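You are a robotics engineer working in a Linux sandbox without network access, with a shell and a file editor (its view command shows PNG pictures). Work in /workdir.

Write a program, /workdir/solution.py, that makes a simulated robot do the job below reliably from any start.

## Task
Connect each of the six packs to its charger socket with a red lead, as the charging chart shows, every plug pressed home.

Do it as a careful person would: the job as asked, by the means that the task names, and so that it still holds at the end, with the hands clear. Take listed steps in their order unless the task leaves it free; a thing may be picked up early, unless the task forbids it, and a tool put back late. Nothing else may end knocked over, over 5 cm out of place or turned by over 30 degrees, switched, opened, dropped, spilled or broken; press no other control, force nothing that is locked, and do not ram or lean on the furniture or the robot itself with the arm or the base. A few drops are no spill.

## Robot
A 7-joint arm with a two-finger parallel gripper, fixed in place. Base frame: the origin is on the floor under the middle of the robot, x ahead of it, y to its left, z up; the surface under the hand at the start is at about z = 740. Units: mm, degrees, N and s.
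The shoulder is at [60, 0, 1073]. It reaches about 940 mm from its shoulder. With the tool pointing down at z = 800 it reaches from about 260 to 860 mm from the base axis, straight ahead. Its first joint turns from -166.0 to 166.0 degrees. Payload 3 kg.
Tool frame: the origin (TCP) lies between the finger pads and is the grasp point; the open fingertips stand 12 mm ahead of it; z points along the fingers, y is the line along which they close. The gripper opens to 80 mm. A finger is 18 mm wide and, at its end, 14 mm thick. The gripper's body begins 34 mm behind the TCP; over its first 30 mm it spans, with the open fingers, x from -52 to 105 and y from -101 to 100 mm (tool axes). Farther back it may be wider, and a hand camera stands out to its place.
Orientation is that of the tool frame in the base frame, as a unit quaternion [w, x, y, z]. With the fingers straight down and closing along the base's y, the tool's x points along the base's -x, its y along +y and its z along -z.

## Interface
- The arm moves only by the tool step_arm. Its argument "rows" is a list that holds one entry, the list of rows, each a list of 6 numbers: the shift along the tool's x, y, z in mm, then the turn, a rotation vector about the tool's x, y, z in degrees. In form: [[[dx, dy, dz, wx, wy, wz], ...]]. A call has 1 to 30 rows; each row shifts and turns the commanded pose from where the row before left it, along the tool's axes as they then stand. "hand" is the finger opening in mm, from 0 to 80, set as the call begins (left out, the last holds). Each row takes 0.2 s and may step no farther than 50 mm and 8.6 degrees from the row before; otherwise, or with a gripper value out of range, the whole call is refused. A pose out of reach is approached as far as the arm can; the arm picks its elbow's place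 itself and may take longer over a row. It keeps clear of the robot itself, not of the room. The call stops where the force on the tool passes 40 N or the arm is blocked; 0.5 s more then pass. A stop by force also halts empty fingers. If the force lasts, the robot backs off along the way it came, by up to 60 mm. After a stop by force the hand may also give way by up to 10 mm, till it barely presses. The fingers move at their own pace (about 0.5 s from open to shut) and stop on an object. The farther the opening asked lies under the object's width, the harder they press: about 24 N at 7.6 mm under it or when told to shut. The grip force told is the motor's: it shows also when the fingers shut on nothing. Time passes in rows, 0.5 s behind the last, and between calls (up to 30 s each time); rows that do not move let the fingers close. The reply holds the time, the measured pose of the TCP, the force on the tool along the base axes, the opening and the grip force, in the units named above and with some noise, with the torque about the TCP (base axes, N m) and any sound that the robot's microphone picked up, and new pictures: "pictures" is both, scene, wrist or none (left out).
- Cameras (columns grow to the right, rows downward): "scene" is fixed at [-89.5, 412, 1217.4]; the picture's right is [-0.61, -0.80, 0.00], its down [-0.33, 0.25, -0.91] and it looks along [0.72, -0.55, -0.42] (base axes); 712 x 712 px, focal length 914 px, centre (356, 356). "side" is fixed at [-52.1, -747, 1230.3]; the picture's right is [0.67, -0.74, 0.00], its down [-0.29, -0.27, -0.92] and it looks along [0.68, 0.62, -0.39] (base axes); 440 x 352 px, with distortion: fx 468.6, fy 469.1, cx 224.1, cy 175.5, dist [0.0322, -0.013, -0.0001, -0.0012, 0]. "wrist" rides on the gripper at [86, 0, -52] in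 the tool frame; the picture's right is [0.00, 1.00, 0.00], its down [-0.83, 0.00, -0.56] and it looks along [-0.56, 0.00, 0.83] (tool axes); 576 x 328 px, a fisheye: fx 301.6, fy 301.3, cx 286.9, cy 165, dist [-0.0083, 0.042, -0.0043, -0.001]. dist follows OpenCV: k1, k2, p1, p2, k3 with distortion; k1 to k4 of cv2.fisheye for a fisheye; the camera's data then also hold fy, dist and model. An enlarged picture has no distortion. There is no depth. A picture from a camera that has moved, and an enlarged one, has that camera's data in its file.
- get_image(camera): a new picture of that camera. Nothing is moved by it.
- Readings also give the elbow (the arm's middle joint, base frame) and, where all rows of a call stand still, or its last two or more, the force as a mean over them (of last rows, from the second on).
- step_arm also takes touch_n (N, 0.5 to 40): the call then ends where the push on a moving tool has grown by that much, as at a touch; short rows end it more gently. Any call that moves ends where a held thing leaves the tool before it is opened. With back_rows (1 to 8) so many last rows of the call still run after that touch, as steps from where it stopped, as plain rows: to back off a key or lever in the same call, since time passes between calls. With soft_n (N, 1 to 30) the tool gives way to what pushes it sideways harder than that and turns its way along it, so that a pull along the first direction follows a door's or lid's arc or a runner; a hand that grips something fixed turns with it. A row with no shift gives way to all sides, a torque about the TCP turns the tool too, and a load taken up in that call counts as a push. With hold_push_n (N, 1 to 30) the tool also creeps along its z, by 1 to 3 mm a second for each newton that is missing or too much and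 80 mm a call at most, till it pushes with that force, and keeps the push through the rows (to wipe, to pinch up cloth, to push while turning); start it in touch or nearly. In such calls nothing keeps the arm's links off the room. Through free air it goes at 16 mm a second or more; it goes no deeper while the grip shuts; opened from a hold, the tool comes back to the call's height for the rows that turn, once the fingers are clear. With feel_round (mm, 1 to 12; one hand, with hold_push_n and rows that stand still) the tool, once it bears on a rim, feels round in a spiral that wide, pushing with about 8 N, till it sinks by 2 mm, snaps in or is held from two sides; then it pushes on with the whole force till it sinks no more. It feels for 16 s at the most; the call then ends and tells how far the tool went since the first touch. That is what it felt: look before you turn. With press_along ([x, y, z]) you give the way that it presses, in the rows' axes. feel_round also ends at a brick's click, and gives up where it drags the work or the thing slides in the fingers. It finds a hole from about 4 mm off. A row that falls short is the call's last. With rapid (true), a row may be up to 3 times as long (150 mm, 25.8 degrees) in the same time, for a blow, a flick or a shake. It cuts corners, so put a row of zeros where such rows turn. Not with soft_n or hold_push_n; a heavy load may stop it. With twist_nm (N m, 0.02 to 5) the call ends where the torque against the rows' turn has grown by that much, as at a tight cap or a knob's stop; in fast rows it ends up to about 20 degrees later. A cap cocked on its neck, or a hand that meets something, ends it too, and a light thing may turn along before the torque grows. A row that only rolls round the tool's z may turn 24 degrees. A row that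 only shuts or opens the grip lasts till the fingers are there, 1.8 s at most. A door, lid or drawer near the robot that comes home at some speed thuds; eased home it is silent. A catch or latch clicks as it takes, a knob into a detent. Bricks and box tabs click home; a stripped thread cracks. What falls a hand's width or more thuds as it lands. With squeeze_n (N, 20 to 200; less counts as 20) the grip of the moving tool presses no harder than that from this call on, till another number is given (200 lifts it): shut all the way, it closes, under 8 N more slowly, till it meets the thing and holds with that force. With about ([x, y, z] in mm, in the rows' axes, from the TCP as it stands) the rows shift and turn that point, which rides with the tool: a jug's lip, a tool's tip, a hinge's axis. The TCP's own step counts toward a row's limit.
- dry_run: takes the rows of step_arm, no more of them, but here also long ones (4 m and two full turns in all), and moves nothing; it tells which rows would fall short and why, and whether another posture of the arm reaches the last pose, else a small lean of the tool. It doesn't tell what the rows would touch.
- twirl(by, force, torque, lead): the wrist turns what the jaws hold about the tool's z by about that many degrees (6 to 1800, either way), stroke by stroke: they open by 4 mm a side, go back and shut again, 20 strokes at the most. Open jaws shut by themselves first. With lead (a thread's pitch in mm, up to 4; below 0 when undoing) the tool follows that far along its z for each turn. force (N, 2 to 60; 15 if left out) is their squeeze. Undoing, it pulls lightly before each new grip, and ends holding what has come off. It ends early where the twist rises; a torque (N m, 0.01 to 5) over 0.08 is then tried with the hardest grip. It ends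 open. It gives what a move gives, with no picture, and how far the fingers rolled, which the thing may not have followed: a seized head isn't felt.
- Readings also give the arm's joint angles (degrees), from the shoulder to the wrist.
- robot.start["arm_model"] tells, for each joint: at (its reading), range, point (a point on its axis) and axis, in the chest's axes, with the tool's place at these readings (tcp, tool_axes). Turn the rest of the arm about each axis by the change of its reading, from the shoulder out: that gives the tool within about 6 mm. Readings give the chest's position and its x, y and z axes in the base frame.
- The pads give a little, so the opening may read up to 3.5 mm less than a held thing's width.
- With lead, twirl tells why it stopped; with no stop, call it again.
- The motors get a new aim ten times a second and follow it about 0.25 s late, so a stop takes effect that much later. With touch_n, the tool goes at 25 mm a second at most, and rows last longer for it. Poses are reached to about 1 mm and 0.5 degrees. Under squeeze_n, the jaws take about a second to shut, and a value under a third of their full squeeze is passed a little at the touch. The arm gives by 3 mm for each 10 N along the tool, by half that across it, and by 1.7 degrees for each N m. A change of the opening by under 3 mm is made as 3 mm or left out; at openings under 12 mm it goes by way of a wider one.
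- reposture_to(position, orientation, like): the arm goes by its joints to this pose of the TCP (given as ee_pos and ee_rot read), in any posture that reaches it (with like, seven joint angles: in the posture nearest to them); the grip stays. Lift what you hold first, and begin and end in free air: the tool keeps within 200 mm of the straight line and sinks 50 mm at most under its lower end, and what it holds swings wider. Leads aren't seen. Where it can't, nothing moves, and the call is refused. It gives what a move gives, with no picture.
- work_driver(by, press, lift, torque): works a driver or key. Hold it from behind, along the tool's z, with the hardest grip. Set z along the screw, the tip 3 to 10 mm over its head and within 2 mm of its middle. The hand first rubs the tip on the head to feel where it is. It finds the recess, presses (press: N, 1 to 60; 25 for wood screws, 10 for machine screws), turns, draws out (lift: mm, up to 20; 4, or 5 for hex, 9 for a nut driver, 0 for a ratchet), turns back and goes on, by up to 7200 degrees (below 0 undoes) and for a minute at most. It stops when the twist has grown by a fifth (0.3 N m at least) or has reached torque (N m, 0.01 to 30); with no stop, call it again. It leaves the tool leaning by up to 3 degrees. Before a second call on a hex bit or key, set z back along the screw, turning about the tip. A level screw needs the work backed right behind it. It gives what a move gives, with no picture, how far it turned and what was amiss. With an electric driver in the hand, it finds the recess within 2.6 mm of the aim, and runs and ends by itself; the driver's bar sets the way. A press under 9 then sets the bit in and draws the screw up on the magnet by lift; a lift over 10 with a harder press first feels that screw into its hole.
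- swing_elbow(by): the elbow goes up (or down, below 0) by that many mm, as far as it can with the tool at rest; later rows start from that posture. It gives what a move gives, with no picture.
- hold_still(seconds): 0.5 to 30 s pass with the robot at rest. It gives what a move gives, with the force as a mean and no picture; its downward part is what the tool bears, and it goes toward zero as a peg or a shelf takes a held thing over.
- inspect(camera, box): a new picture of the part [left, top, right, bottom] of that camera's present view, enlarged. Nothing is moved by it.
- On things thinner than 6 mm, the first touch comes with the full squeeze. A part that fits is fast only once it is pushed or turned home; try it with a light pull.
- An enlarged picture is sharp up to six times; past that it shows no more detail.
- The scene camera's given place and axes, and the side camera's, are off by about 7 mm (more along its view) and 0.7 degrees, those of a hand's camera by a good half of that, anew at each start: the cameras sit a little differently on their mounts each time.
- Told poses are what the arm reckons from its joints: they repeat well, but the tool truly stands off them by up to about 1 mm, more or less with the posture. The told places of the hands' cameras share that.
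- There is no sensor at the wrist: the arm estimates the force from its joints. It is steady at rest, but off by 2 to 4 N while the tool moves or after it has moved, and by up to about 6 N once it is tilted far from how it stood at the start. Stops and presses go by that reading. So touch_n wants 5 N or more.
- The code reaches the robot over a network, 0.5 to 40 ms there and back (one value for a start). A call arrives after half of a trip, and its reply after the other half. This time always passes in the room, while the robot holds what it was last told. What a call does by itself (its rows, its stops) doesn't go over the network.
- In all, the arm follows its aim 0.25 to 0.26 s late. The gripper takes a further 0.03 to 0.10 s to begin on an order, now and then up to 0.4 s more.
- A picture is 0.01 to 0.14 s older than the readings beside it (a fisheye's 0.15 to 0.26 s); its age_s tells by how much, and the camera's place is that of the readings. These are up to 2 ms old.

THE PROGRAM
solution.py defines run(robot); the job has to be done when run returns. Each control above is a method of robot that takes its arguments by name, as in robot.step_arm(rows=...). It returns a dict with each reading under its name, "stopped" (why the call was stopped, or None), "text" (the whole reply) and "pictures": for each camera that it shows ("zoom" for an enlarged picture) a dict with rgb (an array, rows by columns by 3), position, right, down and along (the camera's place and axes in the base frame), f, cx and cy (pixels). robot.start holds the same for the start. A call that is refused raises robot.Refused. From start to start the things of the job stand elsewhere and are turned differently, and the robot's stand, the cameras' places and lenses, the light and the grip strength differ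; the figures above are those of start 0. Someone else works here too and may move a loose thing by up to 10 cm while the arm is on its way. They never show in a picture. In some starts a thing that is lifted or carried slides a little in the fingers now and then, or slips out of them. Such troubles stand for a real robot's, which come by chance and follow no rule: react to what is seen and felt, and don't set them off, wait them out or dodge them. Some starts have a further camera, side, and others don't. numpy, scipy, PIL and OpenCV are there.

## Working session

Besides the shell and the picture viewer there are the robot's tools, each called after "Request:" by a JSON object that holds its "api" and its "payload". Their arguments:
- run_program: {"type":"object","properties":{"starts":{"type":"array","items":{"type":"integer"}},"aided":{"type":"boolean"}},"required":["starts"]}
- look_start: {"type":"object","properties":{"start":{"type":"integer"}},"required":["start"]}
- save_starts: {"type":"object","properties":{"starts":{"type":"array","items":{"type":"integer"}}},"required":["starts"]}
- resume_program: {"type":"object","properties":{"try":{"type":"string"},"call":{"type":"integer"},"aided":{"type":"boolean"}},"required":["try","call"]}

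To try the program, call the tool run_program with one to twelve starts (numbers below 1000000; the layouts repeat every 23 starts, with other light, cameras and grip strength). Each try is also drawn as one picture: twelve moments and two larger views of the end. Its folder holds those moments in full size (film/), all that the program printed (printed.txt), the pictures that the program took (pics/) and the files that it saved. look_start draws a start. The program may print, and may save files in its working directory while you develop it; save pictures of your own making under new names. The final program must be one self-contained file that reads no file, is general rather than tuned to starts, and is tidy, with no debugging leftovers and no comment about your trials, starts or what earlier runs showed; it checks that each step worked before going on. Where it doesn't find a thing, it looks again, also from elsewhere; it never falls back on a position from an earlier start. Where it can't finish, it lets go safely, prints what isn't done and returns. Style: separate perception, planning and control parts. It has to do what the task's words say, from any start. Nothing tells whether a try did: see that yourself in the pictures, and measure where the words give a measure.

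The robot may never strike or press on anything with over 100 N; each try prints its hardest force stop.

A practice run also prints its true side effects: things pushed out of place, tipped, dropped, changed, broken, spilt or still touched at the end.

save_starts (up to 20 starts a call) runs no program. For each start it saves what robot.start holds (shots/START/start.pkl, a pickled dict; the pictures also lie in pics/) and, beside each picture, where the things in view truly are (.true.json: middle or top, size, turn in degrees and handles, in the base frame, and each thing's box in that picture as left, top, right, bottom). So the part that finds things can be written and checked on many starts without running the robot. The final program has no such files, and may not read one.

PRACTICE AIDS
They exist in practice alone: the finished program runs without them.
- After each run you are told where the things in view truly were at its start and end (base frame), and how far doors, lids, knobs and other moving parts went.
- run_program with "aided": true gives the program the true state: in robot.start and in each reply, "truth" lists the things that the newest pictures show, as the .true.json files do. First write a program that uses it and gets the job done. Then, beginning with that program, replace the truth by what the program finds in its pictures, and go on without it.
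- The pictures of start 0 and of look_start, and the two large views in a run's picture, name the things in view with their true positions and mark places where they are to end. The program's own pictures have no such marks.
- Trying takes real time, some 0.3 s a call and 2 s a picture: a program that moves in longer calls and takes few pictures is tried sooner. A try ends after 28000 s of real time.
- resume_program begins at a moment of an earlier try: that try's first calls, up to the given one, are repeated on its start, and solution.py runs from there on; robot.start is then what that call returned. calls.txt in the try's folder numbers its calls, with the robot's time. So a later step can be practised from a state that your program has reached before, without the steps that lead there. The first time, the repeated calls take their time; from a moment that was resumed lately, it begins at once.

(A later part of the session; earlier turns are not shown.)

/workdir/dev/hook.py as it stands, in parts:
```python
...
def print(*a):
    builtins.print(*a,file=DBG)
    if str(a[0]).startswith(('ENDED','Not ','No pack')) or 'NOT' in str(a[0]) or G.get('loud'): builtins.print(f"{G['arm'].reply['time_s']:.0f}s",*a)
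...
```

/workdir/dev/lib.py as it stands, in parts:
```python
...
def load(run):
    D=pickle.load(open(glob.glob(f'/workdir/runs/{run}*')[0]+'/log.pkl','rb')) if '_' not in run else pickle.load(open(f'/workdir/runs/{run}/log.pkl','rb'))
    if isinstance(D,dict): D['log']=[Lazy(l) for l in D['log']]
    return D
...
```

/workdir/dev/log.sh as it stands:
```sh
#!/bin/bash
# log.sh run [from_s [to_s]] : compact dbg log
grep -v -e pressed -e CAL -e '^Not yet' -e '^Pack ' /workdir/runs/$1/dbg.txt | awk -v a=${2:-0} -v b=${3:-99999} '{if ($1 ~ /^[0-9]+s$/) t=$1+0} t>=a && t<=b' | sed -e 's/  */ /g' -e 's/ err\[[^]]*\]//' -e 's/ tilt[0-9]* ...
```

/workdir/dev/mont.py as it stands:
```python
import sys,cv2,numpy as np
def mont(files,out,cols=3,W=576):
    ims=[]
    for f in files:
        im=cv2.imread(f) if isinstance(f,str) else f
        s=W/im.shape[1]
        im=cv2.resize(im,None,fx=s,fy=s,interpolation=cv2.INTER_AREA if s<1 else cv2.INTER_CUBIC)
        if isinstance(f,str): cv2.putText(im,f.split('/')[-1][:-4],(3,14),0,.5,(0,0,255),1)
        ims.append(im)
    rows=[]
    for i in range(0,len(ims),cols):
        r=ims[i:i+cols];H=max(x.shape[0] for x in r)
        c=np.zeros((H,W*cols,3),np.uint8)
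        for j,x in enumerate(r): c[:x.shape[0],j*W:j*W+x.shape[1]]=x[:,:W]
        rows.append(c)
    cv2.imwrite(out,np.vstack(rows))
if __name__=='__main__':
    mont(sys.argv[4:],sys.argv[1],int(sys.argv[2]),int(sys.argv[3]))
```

```bash
cd /workdir; cat src/g_plan.py src/h_arm.py
```

```text
# ---------------------------------------------------------------------------
# Planning: where the hand can be
# ---------------------------------------------------------------------------

HAND_BODY = np.concatenate([box_points(low, high, 10) for low, high in (
    ((-22, -102, -44), (22, 102, -34)), ((-32, -102, -100), (32, 102, -50)),
    ((-52, -20, -95), (-28, 20, -45)), ((73, -16, -70), (100, 16, -42)), ((-45, -45, -160), (45, 45, -100)))])
FINGER = np.concatenate([box_points((-9, 0, -6), (9, 14, 12), 4.5), box_points((-10, 6, -34), (10, 26, -16), 6)])
PAD = box_points((-8.5, 0, -8.5), (8.5, 0, 8.5), 1)


def viewpoint(target, distance, heading, tilt):
    """The pose from which the hand camera looks at a point."""
    return pose_at(target - tool_axes(heading, tilt) @ (CAMERA_AT + distance * CAMERA_ALONG), heading, tilt)


class Site:
    """What is known of the station: its frame, its sockets and which of them hold a plug."""

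    def __init__(self, frame, sockets):
        self.frame = frame
        self.sockets = sockets
        self.plugged = set()
        self.unseated = {}  # by socket, how far its plug was last seen to stand off its place
        self.trailing = [1] * 6  # by pack, the side to which its lead's free end was let fall
        self.tried = []  # the grasps since the last plug went in

    def note_plugged(self, socket):
        self.plugged.add(socket)
        self.tried.clear()

    def plug_in(self, socket):
        """The frame of a plug that is home in a socket."""
        return Frame(self.sockets[socket] - HOME_DEPTH * UP, turn([0, 0, 90]) @ turn([0, 90, 0]))

    def yellow_parts(self):
        """The corners of boxes round the sockets' frames and the plugs in them."""
        frames = [place + box_points((-14, -9, 0), (14, 9, 1), 99) for place in self.sockets]
        return frames + [self.sockets[k] + box_points((-11, -7.5, 0), (11, 7.5, 26), 99) for k in self.plugged]

    def doubt(self, pose):
        """How often a pose like this one has been tried since the last plug went in."""
        return sum(np.exp(-np.sum(((pose - tried) / [20, 20, 20, 25, 40, 25]) ** 2)) for tried in self.tried)

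    def headings(self, place):
        """The least and the greatest heading that the wrist allows at a place."""
        bearing = heading_of(self.frame.outward(place)) - heading_of(self.frame.axes[:, 0])
        return bearing + 70, bearing + 380

    def reaches(self, pose):
        tool = self.frame.carry(tool_frame(pose))
        wrist = tool.outward([0, 0, -207]) - 88 * towards(heading_of(tool.origin))
        least, greatest = self.headings(pose[:3])
        return np.linalg.norm(wrist - SHOULDER) < 695 and np.hypot(*tool.origin[:2]) > 285 and least <= pose[3] <= greatest

    def room(self, pose, opening):
        """How far the hand keeps off the station and the plugs in it, and its body off the table."""
        fingers = [(FINGER + [0, opening / 2, 0]) * [1, side, 1] for side in (-1, 1)]
        points = tool_frame(pose).outward(np.concatenate([HAND_BODY] + fingers))
        plugs = [(self.sockets[k] - [13, 10, 0], self.sockets[k] + [13, 10, 33]) for k in self.plugged]
        return min(box_distance(points, STATION_BOXES + plugs).min(), points[:len(HAND_BODY), 2].min() - 3)


def side_of(socket):
    """1 for the sockets in the left half of a row, -1 for the others."""
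    return 1 if socket % 6 < 3 else -1


def heading_for(bend):
    """The heading at which a lead with this first bend falls in front of the packs once it is plugged in."""
    return 270 if bend > 0 else 90


def next_pack(chart, packs, side=0):
    """Which of these packs to begin with, given the side to which the lead's free end will fall.

    That end should fall outwards, clear of the other plugs.  And as a plug in the charger is in
    the hand's way at the pack in front of it, that pack should be done before the plug goes in."""
    return min(packs, key=lambda pack: (side_of(pack) == -side, chart[pack] - 6 in packs, abs(pack - 2.4)))


def trailing_side(heading):
    """The side to which a lead's free end falls when the lead is plugged in at this heading."""
    return 1 if heading > 180 else -1


def lies_ready(plug, heading):
    """Whether a plug lies in front of the packs, pointing the way that the hand will face."""
    return in_front(plug.origin) and plug.origin[0] < -70 and plug.axes[:, 0] @ towards(heading) > 0.75


def in_front(place):
    """Whether a place lies in the free part of the table, between the robot and the packs."""
    return -225 < place[0] < PACK_FRONT - 10 and abs(place[1]) < 215


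# ---------------------------------------------------------------------------
# Planning: grasps
# ---------------------------------------------------------------------------

@dataclass
class Grasp:
    pose: np.ndarray
    opening: float
    width: float
    cost: float = 0.0
    plug: Frame = None

    def swept(self):
        """Points just over the table that the fingers stand on or sweep as they shut."""
        strip = box_points((-10, max(self.width / 2 + 3, self.opening / 2 - 3), 0), (10, self.opening / 2 + 15, 0), 2)
        place = tool_frame(self.pose).outward([0, 0, 10])
        return level_frame(*place[:2], 3, self.pose[3]).outward(np.concatenate([strip, strip * [1, -1, 1]]))


def fingertip_drop(axes, opening):
    """How far the lowest corner of the fingers lies under the TCP."""
    return abs(axes[2]) @ [9, opening / 2 + 14, 12]


def plug_grasps(plug, least_dip, gap=6.3, behind_tip=27.0, outward=None):
    """Ways to grip a plug with its nose dipping by at least so much in the hand.

    The hand faces outward, by default the way the nose points, so that the cable leaves it at the back."""
    nose, spot = plug.axes[:, 0], along_plug(plug, behind_tip)
    outward = heading_of(nose) if outward is None else outward
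    grasps = []
    for swerve, lean in itertools.product(range(-48, 49, 6), (0, -12, 12, -22, 22)):
        heading = nearest_turn(outward + swerve, 225)
        pitch = np.degrees(np.arctan2(-nose[2], nose @ towards(heading)))
        tilt = np.clip(np.clip(pitch, least_dip, 65) - pitch, -25, STEEPEST_TILT)
        axes = tool_axes(heading, tilt, lean)
        for face, width, most_askew in ((1, PLUG_WIDTH, 18), (2, PLUG_THICKNESS, 30)):
            askew = np.degrees(np.arccos(min(1, abs(axes[:, 1] @ plug.axes[:, face]))))
            if askew > most_askew or pitch + tilt < least_dip - 8:
                continue
            opening = np.ptp(plug.outward(PLUG_CORNERS[1:]) @ axes[:, 1]) + 2 * (gap + PLUG_PARTS[2][5])
            place = spot - axes @ ([-5, 0, 7.5] if least_dip > 30 else [1, 0, 4])
            lift = max(0, fingertip_drop(axes, opening) + 0.4 - place[2])
            place = place + lift * (UP + 0.25 * towards(heading) - axes[2, 1] * axes[:, 1] * [1, 1, 0])
            if (spot - place) @ axes[:, 2] < 11 + abs(lean) / 8:
                cost = askew / most_askew + abs(swerve) / 60 + (lean / 24) ** 2 + lift / 20 + 0.3 * (face - 1)
                grasps.append(Grasp(pose_at(place, heading, tilt, lean), opening, width, cost, plug))
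    return grasps


def cable_grasps(place, heading):
    """Ways to pinch a cable that runs through a point along a heading."""
    grasps = []
    for swerve, back, tilt in itertools.product((0, -15, 15, -30, 30), (0, 180), (0, 20)):
        way = nearest_turn(heading + swerve + back, 225)
        z = fingertip_drop(tool_axes(way, tilt), 0) + 0.4
        grasps.append(Grasp(pose_at([*place[:2], z], way, tilt), 17 + 0.28 * abs(swerve), 2 * CABLE_RADIUS,
                            (abs(swerve) + tilt) / 30))
    return grasps


def neck_grasps(plug):
    """Ways to pinch a plug's cable a little behind its boot."""
    grasps = []
    for behind_tip, swerve, tilt in itertools.product((48, 54, 60), (0, -20, 20, -40, 40), (0, 20, -15)):
        heading = nearest_turn(heading_of(plug.axes[:, 0]) + swerve, 225)
        axes = tool_axes(heading, tilt)
        place = along_plug(plug, behind_tip) - axes @ [0, 0, 4]
        place[2] = max(place[2], fingertip_drop(axes, 0) + 0.4)
        cost = 3 + (behind_tip - 48) / 12 + (abs(swerve) + abs(tilt)) / 30
        grasps.append(Grasp(pose_at(place, heading, tilt), 22, 2 * CABLE_RADIUS, cost, plug))
    return grasps


def dearer(grasps, by):
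    return [replace(grasp, cost=grasp.cost + by) for grasp in grasps]


def steep_grasps(plug, outward=None):
    """Ways to grip a plug after which it can be stood upright in the fingers."""
    ways = [(0.6, 48, 6.3), (1.6, 48, 2.5)] + ([(0.0, 56, 6.3)] if pitch_of(plug) > 18 else [])
    return [grasp for cost, *way in ways for grasp in dearer(plug_grasps(plug, *way, outward=outward), cost)]


def carrying_grasps(plug):
    """Ways to grip a plug just to carry its lead."""
    ways = ((0.0, 12, 6.3, 27), (0.5, 0, 1.7, 27), (0.8, 0, 1.7, 17), (0.8, 0, 1.7, 34))
    return [grasp for cost, *way in ways for grasp in dearer(plug_grasps(plug, *way), cost)]


def best_grasp(site, grasps, view=None):
    """The best of these grasps that the arm reaches, with room for the hand and, in a view, for the fingers."""
    tight = None
    for grasp in sorted(grasps, key=lambda grasp: grasp.cost + 2.5 * site.doubt(grasp.pose)):
        if (site.reaches(grasp.pose) and site.reaches(raised(grasp.pose, 120))
                and (view is None or clutter(view, grasp.swept()) < 0.025)):
            room = site.room(grasp.pose, grasp.opening)
            if room > 1.5:
                return grasp
            if room > 0.3 and tight is None and site.doubt(grasp.pose) < 1:
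                tight = grasp
    return tight


def seated_grasp(site, socket, seat):
    """The way to grip a plug that stands in a socket, so far off its place."""
    place = along_plug(site.plug_in(socket), 29) + seat
    return Grasp(pose_at(place, 180 + 90 * side_of(socket)), PLUG_WIDTH + 12, PLUG_WIDTH)


def best_hold(site, view, plugs, allowed):
    """The best way to take a loose lead at an allowed place; leads near the station come first."""
    choices = [carrying_grasps(plug) for plug in plugs]
    choices += [dearer(cable_grasps(*stretch), 4.0) for stretch in cable_stretches(view)]
    return best_grasp(site, [replace(grasp, cost=grasp.cost + max(abs(grasp.pose[1]), 170) / 20 + grasp.pose[0] / 100)
                             for grasps in choices for grasp in grasps if allowed(grasp.pose)], view)


def best_end(site, view, plugs, side):
    """The plug of a laid-out lead to begin with, and the heading for it; None if no lead is laid out.

    An end that lets the other one fall to the given side is preferred."""
    def worth(plug, bend):
        off_line = np.hypot(plug.origin[0] - LAY_OUT_X, max(abs(plug.origin[1]) - 130, 0))
        tries = sum(np.linalg.norm(pose[:3] - middle_of(plug)) < 25 for pose in site.tried)
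        ready = abs(bend) > 10 and lies_ready(plug, heading_for(bend))
        return (min(abs(bend), 22 + abs(bend) / 20) + 14 * ready + 8 * side * trailing_side(heading_for(bend))
                - off_line / 6 - 6 * tries)

    ends = [(plug, bend_of(view, plug)) for plug in plugs if in_front(plug.origin) and plug.origin[0] < -70]
    return max(((plug, heading_for(bend), worth(plug, bend)) for plug, bend in ends),
               key=lambda end: end[2], default=(None, None))[:2]


def best_rake(site, view):
    """Poses between which the shut fingers sweep a cable away from the side of the station, or None."""
    best, most = None, -np.inf
    for place, along in cable_stretches(view):
        side, across = np.sign(place[1]), towards(along + 90)
        if abs(across[1]) < 0.6 or box_distance(place, STATION_BOXES[:5]) > 70:
            continue
        inward = -side * np.sign(across[1]) * across
        for swerve, tilt in itertools.product((0, -20, 20, -40, 40), (32, 16)):
            heading = 180 + 90 * side + swerve
            edge = place * [1, 1, 0] + inward * (6 + 14 * abs(towards(heading) @ towards(along))) + 0.6 * UP
            start = pose_at(edge - tool_axes(heading, tilt) @ [-9, 0, 12], heading, tilt)
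            end = start + vec(-20, 70 * side, 0.3, 0, 0, 0)
            if all(site.reaches(pose) for pose in (start, end, at_level(end, 130))):
                room = site.room(start, 0)
                worth = min(room, 8) - abs(swerve) / 20 + 4 * abs(across[1])
                if room > 1.5 and worth > most:
                    best, most = (start, end), worth
    return best


# ---------------------------------------------------------------------------
# Planning: paths with a plug in the hand
# ---------------------------------------------------------------------------

def swivel_path(held, spot, heading, load):
    """Poses that stand a held plug's tip on a spot of the table and turn the hand upright over it."""
    missing = (93 if dip_of(held) < 93 else 88) - dip_of(held)
    count = int(abs(missing) / 4) + 2
    step = turn([0, -missing / count, 0])
    path = []
    for _ in range(count + 1):
        tilt = max(-30, dip_of(held) - 90)
        axes = tool_axes(heading, tilt)
        under = -(held.outward(PLUG_CORNERS[0]) @ axes[2]).min() + 1
        path.append(pose_at([*(spot[:2] - (axes @ held.origin)[:2]), under - load * GIVE], heading, tilt))
        pad = held.inward(PAD)
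        touching = (abs(pad + [GRIP_BEHIND_TIP, 0, 0]) < [8, 8.9, 5.3]).all(1)
        pivot = PAD[touching].mean(0) if touching.any() else vec(-5, 0, 5)
        held = Frame(pivot + step @ (held.origin - pivot), step @ held.axes)
    return path


def free_spot(site, place, heading):
    """A spot of the table in front of the packs, near a place, at which the hand has room to swivel a plug."""
    spot = vec(np.clip(place[0], -160, -110), np.clip(place[1], -150, 150), 0)
    if any(site.room(pose_at((*spot[:2], 40), heading, tilt), PLUG_WIDTH) < 12 for tilt in (-30, 0)):
        spot[0] = min(spot[0], LAY_OUT_X)
    return spot


def swivel_poses(site, place, heading):
    """Where on the table, and at which heading, a plug that is near a place may be swivelled; the best first."""
    outward = 180 + 15 * np.sign(180 - heading)
    ways = (heading, (heading + 180) / 2, 180, outward)
    return [pose_at(free_spot(site, near, way), way) for way in ways for near in (place, vec(-110, place[1]))]


def stands_upright(held):
    return 79 < dip_of(held) < 108 and held.origin[2] > 22


def over_socket(held, socket, heading):
    """The pose that stands a held plug upright with its tip in the mouth of a socket."""
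    tilt = dip_of(held) - 90
    return pose_at(socket - tool_axes(heading, tilt) @ held.origin, heading, tilt)


def stirring(mouth, wiggle):
    """Poses that stir a plug in a socket's mouth under a growing load, so that it finds the hole."""
    return [mouth + vec(-0.7 - 2.6 * np.sin(angle), 1.6 * np.cos(angle), -3.5 - angle / 4.2, wiggle * np.sin(angle / 1.5), 0, 0)
            for angle in np.linspace(0, 6 * np.pi, 25)] + [mouth + vec(-1, 0, -8, 0, 0, 0)]


def tether_height(anchor, place):
    """How high the TCP may carry a plug whose lead is plugged in at the anchor."""
    apart = np.linalg.norm(place[:2] - anchor[:2])
    return min(anchor[2] + 20 + np.sqrt(max(138 ** 2 - max(apart - 15, 0) ** 2, 40 ** 2)), 170)


def orbit(anchor, start, goal):
    """Poses that take the free plug round the plugged one, the hand turning along with the lead."""
    ends = [pose[:3] - anchor for pose in (start, goal)]
    first, last = (nearest_turn(heading_of(end), pose[3]) for end, pose in zip(ends, (start, goal)))
    radii = [np.linalg.norm(end[:2]) for end in ends]
    path = []
    for part in np.linspace(0, 1, 13)[1:]:
        azimuth = first + (last - first) * np.interp(part, [0, 0.2, 0.8, 1], [0, 0.08, 0.95, 1])
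        place = anchor + towards(azimuth) * np.interp(part, [0, 0.25, 0.7, 1], [radii[0], 55, 55, radii[1]])
        angles = start[3:] + (goal[3:] - start[3:]) * min(1, part / 0.75)
        path.append(vec(*place[:2], tether_height(anchor, place), *angles))
    return path


# ---------------------------------------------------------------------------
# Control: the arm
# ---------------------------------------------------------------------------

class Arm:
    """Moves the tool through poses (x, y, z, heading, tilt, lean) of the working frame."""

    def __init__(self, robot):
        self.robot = robot
        self.frame = level_frame(0, 0, 0, 0)
        self.mount = np.zeros(6)
        self.gains = None
        self.sounds = []
        self.reply = robot.start
        self.aim = self.tool

    @property
    def tool(self):
        w, x, y, z = self.reply["ee_rot"]
        return self.frame.relative(Frame(vec(*self.reply["ee_pos"]), Rotation.from_quat([x, y, z, w]).as_matrix()))

    @property
    def pose(self):
        """The commanded pose; its heading counts the turns of the wrist."""
        joints = self.reply["joint angles"]
        wound = 180 + joints[0] + joints[2] - joints[6] - heading_of(self.frame.axes[:, 0])
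        heading, dip, roll = Rotation.from_matrix(self.aim.axes).as_euler("ZYX", degrees=True)
        return pose_at(self.aim.origin, nearest_turn(heading, wound), -dip, roll % 360 - 180)

    @property
    def force(self):
        return vec(*self.reply["force"]) @ self.frame.axes

    @property
    def opening(self):
        return self.reply["grip_width"]

    @property
    def holding(self):
        return 2.5 < self.opening < 25 and self.reply["gripper_force"] > 10

    def work_in(self, frame):
        """Make a frame, told in the present working frame, the working frame."""
        self.aim = frame.relative(self.aim)
        self.frame = self.frame.carry(frame)

    def _send(self, rows, end, **options):
        try:
            self.reply = self.robot.step_arm(rows=[rows], **options)
        except self.robot.Refused as refusal:
            return str(refusal)
        self.sounds += str(self.reply.get("heard") or "").replace(",", " ").split()
        short = "out of reach" in self.reply["text"] or np.linalg.norm(self.tool.origin - end.origin) > 18
        stopped = self.reply["stopped"] or ("it fell short" if short else None)
        self.aim = self.tool if stopped else end
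        return stopped

    def _rows(self, poses, step, swing):
        """The rows that lead through the poses in straight lines, and where each of them ends."""
        rows, aims, here = [], [self.aim], self.pose
        for pose in poses:
            change = pose - here
            count = int(max(np.linalg.norm(change[:3]) / step, abs(change[3:]).sum() / swing)) + 1
            for part in np.arange(1, count + 1) / count:
                wanted = aims[-1].relative(tool_frame(here + part * change))
                # The robot takes rows to a tenth; what is rounded off is made up in the next row.
                row = np.round([*wanted.origin, *Rotation.from_matrix(wanted.axes).as_rotvec(degrees=True)], 1)
                rows.append(row.tolist())
                aims.append(aims[-1].carry(Frame(row[:3], turn(row[3:]))))
            here = pose
        return rows, aims[1:]

    def can(self, *poses):
        """Whether the arm, from its present posture, can go through these few poses."""
        return "fall short" not in self.robot.dry_run(rows=[self._rows(poses, 200, 30)[0]])["text"]

    def move(self, *poses, step=40.0, swing=8.0, settle=0, **options):
        """Go through the poses.  Returns why it stopped short, or None."""
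        rows, aims = self._rows(poses, step, swing)
        rows += [[0.0] * 6] * settle
        aims += aims[-1:] * settle
        for first in range(0, len(rows), 30):
            stopped = self._send(rows[first:first + 30], aims[:first + 30][-1], **options)
            if stopped:
                return stopped
        return None

    def go(self, *poses, **options):
        """Go through the poses in free air, and make sure of getting there."""
        stopped = self.move(*poses, **options)
        if stopped:
            raise Trouble(f"the arm was stopped on its way ({stopped})")

    def stay(self, rows=1, **options):
        return self._send([[0.0] * 6] * rows, self.aim, **options)

    def unwind(self):
        """In free air, bring the elbow back into the arm's plane if it has wandered off sideways."""
        joints = self.reply["joint angles"]
        if abs(joints[2]) > 25:
            bearing = heading_of(self.reply["ee_pos"])
            wrist = 180 + bearing - self.pose[3] - heading_of(self.frame.axes[:, 0])
            like = [bearing, -15.0, 0.0, joints[3], 0.0, 55.0, float(wrist)]
            try:
                self.reply = self.robot.reposture_to(position=self.reply["ee_pos"], orientation=self.reply["ee_rot"], like=like)
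            except self.robot.Refused:
                return
            self.aim = self.tool

    def look(self, size, at=(288, 164)):
        """An enlarged picture of a square of the hand camera's view."""
        half = size // 2
        box = [max(at[0] - half, 0), max(at[1] - half, 0), min(at[0] + half, 576), min(at[1] + half, 328)]
        picture = self.robot.inspect(camera="wrist", box=box)["pictures"]["zoom"]
        if self.gains is None:
            self.gains = white_balance(picture["rgb"])
        axes = Rotation.from_matrix(np.array([picture[key] for key in ("right", "down", "along")]).T).as_matrix()
        told = self.tool.relative(self.frame.relative(Frame(vec(*picture["position"]), axes)))
        return View(picture["rgb"].astype(np.float32) * self.gains, self.tool, told,
                    picture["f"], vec(picture["cx"], picture["cy"]), self.mount)

    def way_to(self, goal):
        """The poses that lead to a goal over the top of the leads."""
        return [at_level(pose, TRAVEL_HEIGHT) for pose in (self.pose, goal) if pose[2] < TRAVEL_HEIGHT] + [goal]

    def travel(self, goal, **options):
        self.go(*self.way_to(goal), **options)
```

```bash
cd /workdir; cat src/i_skills.py; cat dev/hook.py; cat dev/show2.py
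```

```text
# ---------------------------------------------------------------------------
# Control: looking
# ---------------------------------------------------------------------------

def view_of(arm, site, target, distance, size, heading=180.0, tilt=30.0):
    """A view of a place, from as near to the wanted pose as the arm reaches."""
    heading = np.clip(heading, *np.add(site.headings(target), (12, -12)))
    poses = (viewpoint(target, distance * nearer, heading + swerve, tilt - less)
             for nearer in (1, 0.9, 0.75) for swerve in (0, -25, 25, -50, 50) for less in (0, 10, 20, 30, 40, -10))
    pose = next((pose for pose in poses if site.reaches(pose) and arm.can(*arm.way_to(pose))), None)
    if pose is None:
        raise Trouble("a place that has to be looked at is out of reach")
    arm.travel(pose, settle=3, hand=80)
    return arm.look(size)


def look_at(arm, site, *where):
    """A view in which only the loose plugs are yellow."""
    view = view_of(arm, site, *where)
    black_out(view, site.yellow_parts())
    return view


def rest(arm):
    """Take the empty hand up in front of the packs, with the arm in its plain posture."""
    arm.move(at_level(arm.pose, max(arm.pose[2], TRAVEL_HEIGHT)), pose_at((-85, 0.5 * arm.pose[1], 310), 180, 25))
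    arm.unwind()


def find_site(arm):
    """Look round till the station is found, and measure it."""
    scene = arm.robot.start["pictures"]["scene"]
    watched = scene["position"] + scene["along"] * (TABLE_GUESS - scene["position"][2]) / scene["along"][2]
    for swerve, away in itertools.product((0, 25, -25, 50, -50), (560, 480)):
        bearing = heading_of(watched) + swerve
        arm.move(viewpoint(towards(bearing) * away + UP * TABLE_GUESS, 410, 180 + bearing, 34), settle=2, hand=80)
        station = find_station(arm.look(440), TABLE_GUESS)
        if station is not None:
            arm.work_in(station)
            return measure_site(arm)
    raise Trouble("the charger and the packs are not to be seen")


def measure_site(arm):
    """Measure the sockets, and with them the camera's mount, from all round."""
    for shift in (0, 25, -25):
        views = []
        for y, distance, heading, tilt in ((0, 320, 180, 34), (0, 280, 95, 34), (0, 240, 95, 0),
                                           (0, 280, 270, 40), (60, 190, 270, 0), (-70, 190, 270, 0)):
            arm.move(viewpoint(vec(ROW_GAP / 2, y + shift, 40), distance, heading, tilt), settle=3)
            views.append(arm.look(280))
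        found = calibrate(views, level_frame(0, 0, 0, 0))
        if found is not None:
            arm.mount, station, sockets = found
            arm.work_in(station)
            return Site(arm.frame, sockets)
    raise Trouble("the sockets could not be measured")


def read_chart(arm, site):
    """For each pack the socket that the chart gives it."""
    for y, z in ((0, 300), (70, 330), (-70, 330), (0, 360)):
        packs = pack_colours(look_at(arm, site, vec(0, y / 2, PACK_TOP), z + 20, 328))
        arm.travel(pose_at((90, y, z), 180, -14), settle=3)
        swatches = chart_colours(arm.look(440))
        numbers = None if swatches is None else match_colours(packs, swatches)
        if numbers is not None:
            return [6 + number for number in numbers]
    raise Trouble("the chart could not be read")


def measure_plug(arm, site, rough):
    """A plug's frame from two close views, given roughly where it is."""
    middle = middle_of(rough)
    heading = np.clip(nearest_turn(heading_of(rough.axes[:, 0]), 225), *np.add(site.headings(middle), (50, -50)))
    first = 38 if arm.pose[3] > heading else -38
    outlines = []
    for swerve, tilt in ((first, 0), (-first, 0), (0, 30), (2 * first, 15), (-2 * first, 15)):
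        outline = outline_at(look_at(arm, site, middle, 275, 110, heading + swerve, tilt), middle, 26)
        if outline is not None:
            fits = [fit_anyhow([other, outline], meeting_point([other, outline])) for other in outlines]
            plug, miss = min(fits, key=lambda fit: fit[1], default=(None, np.inf))
            if miss < 1.0 and -3 < lowest_point(plug) < 130:
                return plug
            outlines.append(outline)
    raise Trouble("a plug is not seen clearly where it was")


def measure_held(arm, reach):
    """The plug in the hand, in the tool's frame, given about how far it reaches beyond the TCP."""
    for _ in range(2):
        arm.stay(2)
        if arm.opening < PLUG_THICKNESS - 3.5:
            raise Trouble("the plug has slipped out of the fingers")
        held = fit_held(arm.look(138, at=(287, 259)), reach if arm.opening < PLUG_WIDTH - 4 else None)
        if held is not None:
            return held
        arm.go(arm.pose + vec(-20, 0, 10, 0, 0, 0))
    raise Trouble("the plug in the hand is not seen clearly")


def check_plugs(arm, site):
    """Look at all plugs from several sides.  Returns the seats of those that are not home, by socket."""
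    rest(arm)
    views = [view_of(arm, site, vec(ROW_GAP / 2, y, 60), 250, 280, heading, tilt)
             for y, heading, tilt in ((75, 95, 5), (-75, 95, 5), (-75, 180, 0), (75, 180, 0), (75, 270, 5), (-75, 270, 5))]
    seats = {socket: seat_of(views, site.plug_in(socket)) for socket in site.plugged}
    site.plugged -= {socket for socket in seats if seats[socket] is None and seen_empty(views, site.sockets[socket])}
    return {socket: seats[socket] for socket in site.plugged if not is_home(seats[socket])}


# ---------------------------------------------------------------------------
# Control: handling
# ---------------------------------------------------------------------------

def pick(arm, site, grasp):
    """Lower the open fingers round a thing and shut them on it."""
    site.tried.append(grasp.pose)
    back = pose_at(UP - min(np.tan(np.radians(grasp.pose[4])), 0) * towards(grasp.pose[3]), 0)
    arm.travel(grasp.pose + 60 * back, hand=grasp.opening)
    arm.go(grasp.pose + 14 * back, step=15)
    arm.move(grasp.pose, step=4, touch_n=7)
    if arm.tool.origin[2] > grasp.pose[2] + 4:
        raise Trouble("the fingers came down on something")
    arm.stay(4, hand=0)
    if not grasp.width - 3.5 < arm.opening < grasp.width + 3:
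        raise Trouble("the fingers did not shut on what they were meant to")


def let_go(arm):
    """Open the fingers a little and take the hand straight up."""
    arm.stay(3, hand=min(arm.opening + 16, 80))
    arm.go(raised(arm.pose, 30), step=10)
    arm.go(at_level(arm.pose, max(arm.pose[2], TRAVEL_HEIGHT)), step=20)


def lay_out(arm, heading):
    """Take the held lead to the free part of the table and lay it down along the packs, trailing behind the hand."""
    here = arm.pose
    way = np.sign(towards(heading)[1])
    by_plug = arm.opening > PLUG_THICKNESS - 3
    heading = heading if by_plug else here[3]
    arm.go(at_level(here, max(here[2], 90)), pose_at((LAY_OUT_X, here[1], max(here[2], 190)), here[3]),
           pose_at((LAY_OUT_X, here[1] * 0.7, 270), heading), pose_at((LAY_OUT_X, -120 * way, 270), heading),
           step=22, settle=2)
    if not arm.holding:
        raise Trouble("a lead has slipped out of the fingers")
    set_down(arm, pose_at((LAY_OUT_X, (110 if by_plug else 80) * way, 0), heading, *here[4:]))


def set_down(arm, pose):
    """Put down what the hand holds: go down to a pose, or till the table is felt or the fingers are about to touch it."""
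    down = at_level(pose, max(pose[2], fingertip_drop(tool_frame(pose).axes, arm.opening) + 1))
    arm.go(at_level(down, max(down[2] + 10, 42)), step=18)
    arm.move(down, step=4, touch_n=7)
    let_go(arm)


def rake(arm, start, end):
    """Bring the shut fingers down beside the station and sweep a cable away from it."""
    arm.travel(at_level(end, 130), hand=0)
    arm.go(at_level(0.8 * start + 0.2 * end, 70), raised(start, 14), step=12)
    arm.move(start, step=4, touch_n=7)
    arm.go(raised(end, arm.pose[2] - start[2]), step=8)
    arm.go(at_level(end, 130), step=20)


def swivel_pose(arm, site, place, heading):
    """A spot of the table and a heading, near to these, at which the arm can swivel a plug."""
    for pose in swivel_poses(site, place, heading):
        if arm.can(*(pose + vec(0, 0, z, 0, tilt, 0) for z, tilt in ((60, 15), (30, -33), (30, 0), (60, 15)))):
            return pose
    raise Trouble("the arm has no room to swivel a plug")


def stand_up(arm, site, expected, place, heading):
    """Swivel the plug upright in the fingers, with its tip on the table near a place.

    expected tells about how the plug lies in the hand."""
    arm.go(at_level(arm.pose, max(arm.pose[2], 50)), step=15)
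    spot = swivel_pose(arm, site, place, heading)
    lookout = spot + vec(0, 0, 60, 0, 15, 0)
    arm.go(lookout, step=15, swing=5)
    held = measure_held(arm, reach_of(expected))
    if abs(dip_of(held) - dip_of(expected)) > 7:
        held = expected
    load = np.clip(0.42 * arm.reply["gripper_force"] + 1, 12, 20)
    for attempt in range(7):
        if (85 < dip_of(held) < 96 and attempt > 0) or held.origin[2] < 20:
            break
        path = swivel_path(held, spot[:3], spot[3], load)
        arm.go(raised(path[0], 14), step=15)
        arm.move(*path, step=3, swing=5, settle=1)
        reach = arm.tool.origin[2]
        arm.go(raised(path[-1], 15), lookout, step=15)
        before, held = held, measure_held(arm, reach)
        if (90 - dip_of(held)) / (90 - dip_of(before)) > 0.5:
            load = min(load + 3.5, 26)
    if not stands_upright(held):
        raise Trouble("the plug would not stand upright in the fingers")
    return held


def push_down(arm, force, unloaded):
    """Lower the tool till it bears so much more than unloaded.  Returns the height it has then."""
    for _ in range(10):
        missing = force + unloaded - arm.force[2]
        if missing < 1.5 or arm.move(raised(arm.pose, -np.clip(missing * GIVE, 1, 4)), step=2):
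            break
    return arm.tool.origin[2]


def press_in(arm, aim, wiggle):
    """From above a socket, feel for its hole with the held plug and press it in.  Whether it has snapped home."""
    arm.go(raised(aim, 20), step=12)
    arm.go(raised(aim, 3), step=5, settle=1)
    unloaded, heard = arm.force[2], len(arm.sounds)
    arm.move(raised(aim, -3), step=2)
    arm.move(*stirring(aim, wiggle))
    if push_down(arm, 17, unloaded) < aim[2] - 1.2:
        for force in (21, 26):
            push_down(arm, force, unloaded)
            if "snap" in arm.sounds[heard:] and arm.tool.origin[2] < aim[2] - 5:
                arm.move(at_level(arm.pose, arm.tool.origin[2] - 1), step=4)
                return True
    arm.move(raised(aim, 10), step=4)
    return False


def measure_again(arm, held):
    """The plug in the hand once more.  A change counts when it is also seen against another background."""
    seen = [held]
    for _ in range(4):
        held = measure_held(arm, reach_of(seen[0]))
        if dip_of(held) > 40 and any(
                abs(dip_of(held) - dip_of(before)) < 4 and np.linalg.norm(held.origin - before.origin) < 2.2 for before in seen):
            return held
        seen.append(held)
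        arm.go(arm.pose + vec(-11, 0, 0, 0, 0, 0))
    raise Trouble("the plug in the hand is not seen clearly")


def press_home(arm, held, socket, height):
    """From a little way off a socket, bring the held plug over it at this height and press it home.

    Returns None when it is home; else the hand comes back, and what is returned is how it holds the plug."""
    lookout = arm.pose
    for number, (dx, dy) in enumerate(((0, 0), (0, 0), (0, 2.2), (0, -2.2), (1.8, 0), (-1.8, 0))):
        held = measure_again(arm, held)
        if not stands_upright(held):
            break
        mouth = over_socket(held, socket + [dx, dy, 0], lookout[3])
        arm.go(at_level(mouth, height), step=12)
        if press_in(arm, mouth, 3 * (number > 0)):
            return None
        arm.go(at_level(mouth, height), lookout, step=12)
    return held


def plug_into_pack(arm, site, held, pack, heading):
    """Stand the held plug up, let the lead hang, trail it up to a pack from the front and press the plug in."""
    socket, side, place = site.sockets[pack], trailing_side(heading), pose_at(arm.pose[:3], heading)
    for _ in range(2):
        held = stand_up(arm, site, held, place, heading)
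        arm.go(at_level(arm.pose, 120), pose_at((-155, socket[1] - 20 * side, 250), heading), step=25, settle=2)
        arm.go(pose_at((-60, socket[1] - 10 * side, 90), heading), step=15)
        held = press_home(arm, held, socket, 88)
        if held is None:
            site.note_plugged(pack)
            site.trailing[pack] = side
            return let_go(arm)
        arm.go(pose_at((LAY_OUT_X, socket[1] - 60 * side, 200), heading), at_level(place, 120), step=18)
    raise Trouble("a plug would not go into its pack")


def plug_into_charger(arm, site, held, place, pack, socket):
    """Stand a lead's free plug up near a place, carry it round its pack and press it into the charger."""
    anchor, target = site.sockets[pack], site.sockets[socket]
    behind = 1 if target[1] < anchor[1] else -1
    for _ in range(3):
        held = stand_up(arm, site, held, place, place[3])
        heading = 180 + 90 * behind if across_width(held) else 360
        lookout = target + ([-35, 0, 0] if across_width(held) else [-25, 25 * behind, 0])
        way = [arm.pose] + orbit(anchor, arm.pose, over_socket(held, lookout, heading))
        arm.go(*way, step=12, swing=6)
        try:
            held = press_home(arm, held, target, tether_height(anchor, over_socket(held, target, heading)))
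        finally:
            if held is not None and arm.holding:
                arm.go(at_level(arm.pose, tether_height(anchor, arm.pose)), *way[::-1], step=12, swing=6)
        if held is None:
            site.note_plugged(socket)
            return let_go(arm)
    raise Trouble("a plug would not go into the charger")


def reseat(arm, site, socket, seat):
    """Grip a plug that stands out or askew in its socket, set it upright and press it home."""
    grasp = seated_grasp(site, socket, seat)
    pick(arm, site, grasp)
    unloaded = arm.force[2]
    arm.move(grasp.pose - vec(*seat[:2], 0, 0, 0, 0), step=2)
    push_down(arm, 24, unloaded)
    arm.move(at_level(arm.pose, arm.tool.origin[2] - 1), step=4)
    let_go(arm)


def unplug(arm, site, socket):
    """Pull a plug out of its socket and lift its lead clear of the others."""
    grasp = seated_grasp(site, socket, np.zeros(3))
    pick(arm, site, grasp)
    site.plugged.discard(socket)
    arm.go(raised(grasp.pose, 20), step=4)
    arm.go(at_level(grasp.pose, 270), step=15)


def free_the_hand(arm):
    """Put down in front of the packs whatever the hand holds, and take the hand up."""
    here = arm.pose
    if arm.holding:
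        spot = pose_at((np.clip(here[0], -150, -100), np.clip(here[1], -170, 170), 0), here[3])
        arm.move(raised(here, 20), at_level(spot, here[2] + 20), at_level(spot, 55), step=15)
        arm.move(at_level(spot, 14), step=5, touch_n=6)
    arm.stay(3, hand=min(arm.opening + 16, 80))
    arm.move(at_level(arm.pose, max(arm.pose[2], TRAVEL_HEIGHT)), step=12)

# ---- dev hooks
import pickle, time, sys, traceback
LOG=[];G={}
import builtins
DBG=open('dbg.txt','w',buffering=1)
def show(*a): builtins.print(*a);builtins.print(*a,file=DBG)
def print(*a):
    builtins.print(*a,file=DBG)
    if str(a[0]).startswith(('ENDED','Not ','No pack')) or 'NOT' in str(a[0]) or G.get('loud'): builtins.print(f"{G['arm'].reply['time_s']:.0f}s",*a)
SCENES=True
np.set_printoptions(precision=1,suppress=True,linewidth=200)
_look=Arm.look
def look(self,size,at=(288,164)):
    v=_look(self,size,at)
    f=sys._getframe(1);tag=f.f_code.co_name
    k=1
    while tag in('look_at','view_of','<listcomp>'): k+=1;tag=sys._getframe(k).f_code.co_name
    LOG.append(dict(tag=tag,t=self.reply['time_s'],jpg=cv2.imencode('.png',np.clip(v.rgb,0,255).astype(np.uint8))[1],tool=(v.tool.origin,v.tool.axes),told=(v.told.origin,v.told.axes),f=v.focal,c=v.centre,mount=v.mount.copy(),frame=(self.frame.origin,self.frame.axes),gains=self.gains,opening=self.opening,plugged=sorted(G['site'].plugged) if 'site' in G else []))
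    G['arm']=self
    return v
Arm.look=look
def save(**extra):
    if 'site' in G: extra.update(sockets=G['site'].sockets)
    pickle.dump(dict(log=LOG,**extra),open('log.pkl','wb'))
def descr(p): 
    a=p.axes; return f"{along_plug(p,19)} h{heading_of(a[:,0]):.0f} p{np.degrees(np.arcsin(-a[2,0])):.0f} r{np.degrees(np.arctan2(a[2,1],a[2,2])):.0f}"
def say(*a): print(f"{G['arm'].reply['time_s']:.0f}s",*a)
def aided(arm): return arm.robot.start.get('truth') is not None
def truths(arm):
    if not aided(arm): return []
    return [(arm.frame.inward(t['centre']),t.get('yaw'),t.get('tilt')) for t in arm.robot.get_image(camera='scene').get('truth') or [] if 'plug' in t['name']]
def near(arm,c):
    return ' '.join(f"err{c-p} tilt{t}" for p,y,t in truths(arm) if np.linalg.norm(p-c)<20)
def seats(arm):
    T=truths(arm);out=''
    for k in sorted(G['site'].plugged):
        c=along_plug(G['site'].plug_in(k),19)
        for p,y,t in T:
            if np.linalg.norm(p-c)<20: out+=f" {'pc'[k//6]}{k%6+1}:{(p-c)[2]:.1f}/{t}"
    return out
def scene(arm,tag='scene'):
    if not SCENES: return
    if 'cam' not in G: G['cam']=arm.robot.get_image(camera='scene')['pictures']['scene']
    c=G['cam']
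    P=arm.frame.outward(vec(0,np.clip(arm.tool.origin[1],-150,150)*0.5,60))-c['position']
    u=np.array([P@c['right'],P@c['down']])/(P@c['along'])*c['f']+[c['cx'],c['cy']]
    u=np.clip(u,200,510).astype(int).tolist()
    pic=arm.robot.inspect(camera='scene',box=[u[0]-200,u[1]-200,u[0]+200,u[1]+200])['pictures']['zoom']
    LOG.append(dict(tag=tag,t=arm.reply['time_s'],jpg=cv2.imencode('.png',pic['rgb'])[1]))
def wrap(name,after=None,before=None):
    f=globals()[name]
    def g(*a,**k):
        if before: before(*a,**k)
        try: r=f(*a,**k)
        except Trouble as t:
            if not getattr(t,'seen',0): t.seen=1;say('TROUBLE in',name,t,G['arm'].pose,G['arm'].opening,G['arm'].reply['joint angles'] if 'short' in str(t) else '');scene(G['arm'],'trouble')
            raise
        if after: after(r,*a,**k)
        return r
    globals()[name]=g
def _site(r,arm):
    G['site']=r;print('CAL=',(arm.mount.round(3).tolist(),arm.frame.origin.round(2).tolist(),round(heading_of(arm.frame.axes[:,0]),3),arm.gains.astype(float).round(4).tolist()),r.sockets[6:].mean(0))
wrap('measure_site',_site)
wrap('measure_plug',lambda r,arm,*a:say('plug',descr(r),near(arm,along_plug(r,19))))
def _held(r,arm,reach):
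    tr=''
    if not across_width(r) or G.get('tr'): tr=' '.join(f"TRUE{arm.tool.inward(p)-along_plug(r,19)}t{t}" for p,y,t in truths(arm) if np.linalg.norm(p-arm.tool.origin)<30)
    say(' held',r.origin,tr,f"felt{reach-reach_of(r):.1f}",f"{dip_of(r):.0f}",'W' if across_width(r) else 'T')
wrap('measure_held',_held)
wrap('pick',lambda r,arm,s,g:say('pick',g.pose,'w',arm.opening,f"dz{arm.tool.origin[2]-g.pose[2]:.1f}",arm.reply['gripper_force']))
_pd=push_down
def push_down(arm,force,unl):
    z=_pd(arm,force,unl)
    if 'aim' in G: G['pk'].append(f"{force}:{z-G['aim'][2]:.1f}")
    if force==17 and z>G['aim'][2]-3: G['pk'].append(f"tool{arm.tool.origin-G['aim'][:3]} F{arm.force} M{vec(*arm.reply['moment'])@arm.frame.axes} "+' '.join(f"TRUE{p-G['sock']}t{t}" for p,y,t in truths(arm) if np.linalg.norm(p-arm.tool.origin)<30));scene(arm,'stuck')
    return z
def _pre(arm,aim,w): G['aim']=aim;G['pk']=[]
wrap('press_in',lambda r,arm,aim,w:print('   peck',r,*G['pk']),_pre)
wrap('press_home',None,lambda arm,held,s,h:G.update(sock=s))
wrap('check_plugs',lambda r,arm,site:say('CHECK',r,len(site.plugged),seats(arm)))
wrap('reseat',lambda r,arm,site,k,s:(say('RESEAT',k,s,arm.sounds,seats(arm)),scene(arm,'reseat')))
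wrap('swivel_pose',lambda r,arm,site,p,h:abs(r[3]-h)+abs(r[0]-free_spot(site,p,h)[0])>1 and say('SWIVEL moved',r,p,h))
_send=Arm._send
def send(self,rows,end,**o):
    n=len(self.sounds);r=_send(self,rows,end,**o);G['arm']=self
    if r and not ('touch_n' in o and 'force on the tool c' in str(r)): say('STOP',sys._getframe(2).f_code.co_name,sys._getframe(3).f_code.co_name,str(r)[:70],self.pose,self.force,self.opening)
    if set(self.sounds[n:])-{'snap'}: say('HEARD',self.sounds[n:],sys._getframe(2).f_code.co_name,sys._getframe(3).f_code.co_name,self.pose)
    return r
Arm._send=send
wrap('plug_into_pack',lambda r,arm,site,h,k,hd:(say(f'PACK {k+1}',seats(arm)),scene(arm,'pack')))
wrap('plug_into_charger',lambda r,arm,site,h,pl,k,c:(say(f'CHARGER {c-5}',seats(arm)),scene(arm,'charger')))
wrap('unplug',lambda r,arm,*a:(say('UNPLUGGED',arm.sounds,seats(arm)),scene(arm,'unplug')))
for n in ('lay_out','stand_up','take_loose_lead','fetch_lead','measure_again','finish_lead','begin_lead'): wrap(n)
wrap('rake',lambda r,arm,p,e:(say('RAKED',p),scene(arm,'rake')))
MOST_STEPS=20
_run=run
def run(robot):
    try:
        _run(robot)
    except Trouble as t: print('ENDED',t)
    finally:
        G['loud']=0
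        if 'site' in G: show('END',len(G['site'].plugged),G['site'].unseated,seats(G['arm']));G['truth']=truths(G['arm'])
        save(truth=G.get('truth'))
def resume(robot,cal,plugged=()):
    mount,origin,heading,gains=cal
    arm=Arm(robot);arm.mount=vec(*mount);arm.work_in(level_frame(*origin,heading));arm.gains=np.array(gains,np.float32)
    site=Site(arm.frame,nominal_sockets());site.plugged=set(plugged);G['resumed']=1;G.update(arm=arm,site=site);return arm,site
"""show2.py cols W run:tags:idx,idx ... : montage over several runs"""
exec(open('/workdir/dev/lib.py').read())
import os
if os.path.exists('/workdir/v/a.png'): os.remove('/workdir/v/a.png')
ims=[]
for spec in sys.argv[3:]:
    run,tags,*idx=spec.split(':')
    L=[l for l in load(run)['log'] if l['tag'] in tags.split(',') or tags=='all']
    if idx and idx[0].startswith('t'): L=[min(L,key=lambda l:abs(l['t']-float(t))) for t in idx[0][1:].split(',')]
    elif idx: L=[L[int(k)] for k in idx[0].split(',')]
    for l in L:
        im=bgr(l['rgb']);cv2.putText(im,f"{run.split('start')[-1]} {l['tag']} {l['t']:.0f}",(3,28),0,1,(255,0,0),2);ims.append(im)
mont(ims,'/workdir/v/a.png',int(sys.argv[1]),int(sys.argv[2]))
```

```bash
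cd /workdir; dev/log.sh 051_start59 860 1200; echo ------; dev/log.sh 051_start56 760 960; echo -----; dev/log.sh 051_start62 720 830; cat dev/lib.py
```

```text
 d87 d87 pk | 892s CHARGER 4 c3:0.6/6 | 920s !measure_plug a plug is not seen cle | 951s !measure_plug a plug is not seen cle | 983s !measure_plug a plug is not seen cle | 1013s !measure_plug a plug is not seen cle | 1042s !measure_plug a plug is not seen cle | 1072s !measure_plug a plug is not seen cle | 1104s !measure_plug a plug is not seen cle
1126s plug [28 -317 5] h-179 p-1 r6  | 1133s pick [37 -317 14 181 12 0] w 15
1168s plug [-147 88 6] h94 p-1 r-178  | 1176s pick [-146 79 15 93 46 0] w 15 d40 d91 d89 pk
------
 | 768s PACK 4 | 795s !measure_plug a plug is not seen cle | 825s !measure_plug a plug is not seen cle | 854s !measure_plug a plug is not seen cle | 883s !measure_plug a plug is not seen cle
900s plug [-61 -141 17] h-126 p49 r17  | 908s pick [-62 -139 31 219 5 12] w 16 d44 d75 d83 d87 d87 pk
-----
 | 724s PACK 4 | 749s !measure_plug a plug is not seen cle | 778s !measure_plug a plug is not seen cle
796s plug [-30 -131 18] h-109 p54 r-157 | 803s pick [-24 -112 50 251 0 0] w 3
824s plug [-82 -118 16] h-133 p46 r-163
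import glob,pickle,sys,json
exec(''.join(open(f).read() for f in sorted(glob.glob('/workdir/src/*.py'))))
np.set_printoptions(precision=2,suppress=True,linewidth=170)
sys.path.insert(0,'/workdir/dev')
from mont import mont
def mkview(l): return View(l['rgb'].astype(np.float32),Frame(*l['tool']),Frame(*l['told']),l['f'],l['c'],l['mount'])
class Lazy(dict):
    def __missing__(self,k):
        if k=='rgb': return cv2.imdecode(self['jpg'],1)
        raise KeyError(k)
def load(run):
    D=pickle.load(open(glob.glob(f'/workdir/runs/{run}*')[0]+'/log.pkl','rb')) if '_' not in run else pickle.load(open(f'/workdir/runs/{run}/log.pkl','rb'))
    if isinstance(D,dict): D['log']=[Lazy(l) for l in D['log']]
    return D
def bgr(v): return np.ascontiguousarray(np.clip(v.rgb if hasattr(v,'rgb') else v,0,255).astype(np.uint8)[...,::-1])
def oldviews(run,tag=None,mount=np.zeros(6)):
    out=[]
    for l in load(run):
        if l['cam']!='wrist' or l['box'] is None or (tag is not None and l['tag']!=tag): continue
        p=l['pic'];T=Frame(l['p'],l['R']);A=Rotation.from_matrix(np.array([p[k] for k in('right','down','along')]).T).as_matrix()
        out.append(View(p['rgb'].astype(np.float32),T,T.relative(Frame(p['position'],A)),p['f'],vec(p['cx'],p['cy']),mount))
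    return out
SURVEY={k:(f'013_start{k}' if k==1 else f'014_start{k}' if k<12 else f'015_start{k}') for k in range(23)}
def ortho(v,x0,x1,y0,y1,z=4,res=1.0):
    xs=np.arange(x1,x0,-res);ys=np.arange(y1,y0,-res)
    P=np.stack(np.broadcast_arrays(xs[:,None],ys[None,:],z*1.0),-1)
    return v.colours(P)
def draw(im,v,plug,c=(0,255,0)):
    for part in PLUG_CORNERS:
        h=cv2.convexHull((v.project(plug.outward(part))*16).astype(np.int32)); cv2.polylines(im,[h],True,c,1,cv2.LINE_AA,4)
def descr(p): 
    a=p.axes; return f"{along_plug(p,19)} h{heading_of(a[:,0]):.1f} pitch{np.degrees(np.arcsin(-a[2,0])):.1f} roll{np.degrees(np.arctan2(a[2,1],a[2,2])):.1f}"
def site_of(l):
    s=Site(Frame(*l['frame']),nominal_sockets());s.plugged=set(l['plugged']);return s
def blacked(l):
    v=mkview(l);black_out(v,site_of(l).yellow_parts());return v
```

```bash
cd /workdir; python3 - <<'E'
exec(open('dev/lib.py').read())
for run,a,b in (('051_start59',892,925),('051_start56',768,800),('051_start62',724,752)):
    L=[l for l in load(run)['log'] if a<=l['t']<=b]
    print(run,[(l['tag'],round(l['t'])) for l in L])
E
python3 dev/show2.py 6 260 051_start59:fetch_lead,take_loose_lead,measure_plug:t900,904,907,910,913,916 051_start56:find_free_end,measure_plug:t774,779,783,787,791,795 051_start62:find_free_end,measure_plug:t729,734,738,742,746,749
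```

```text
051_start59 [('charger', 892), ('take_loose_lead', 898), ('fetch_lead', 901), ('measure_plug', 905), ('measure_plug', 908), ('measure_plug', 912), ('measure_plug', 915), ('measure_plug', 920), ('trouble', 920)]
051_start56 [('pack', 768), ('find_free_end', 775), ('measure_plug', 779), ('measure_plug', 782), ('measure_plug', 786), ('measure_plug', 790), ('measure_plug', 795), ('trouble', 795)]
051_start62 [('find_free_end', 729), ('measure_plug', 734), ('measure_plug', 738), ('measure_plug', 741), ('measure_plug', 744), ('measure_plug', 749), ('trouble', 749)]
```

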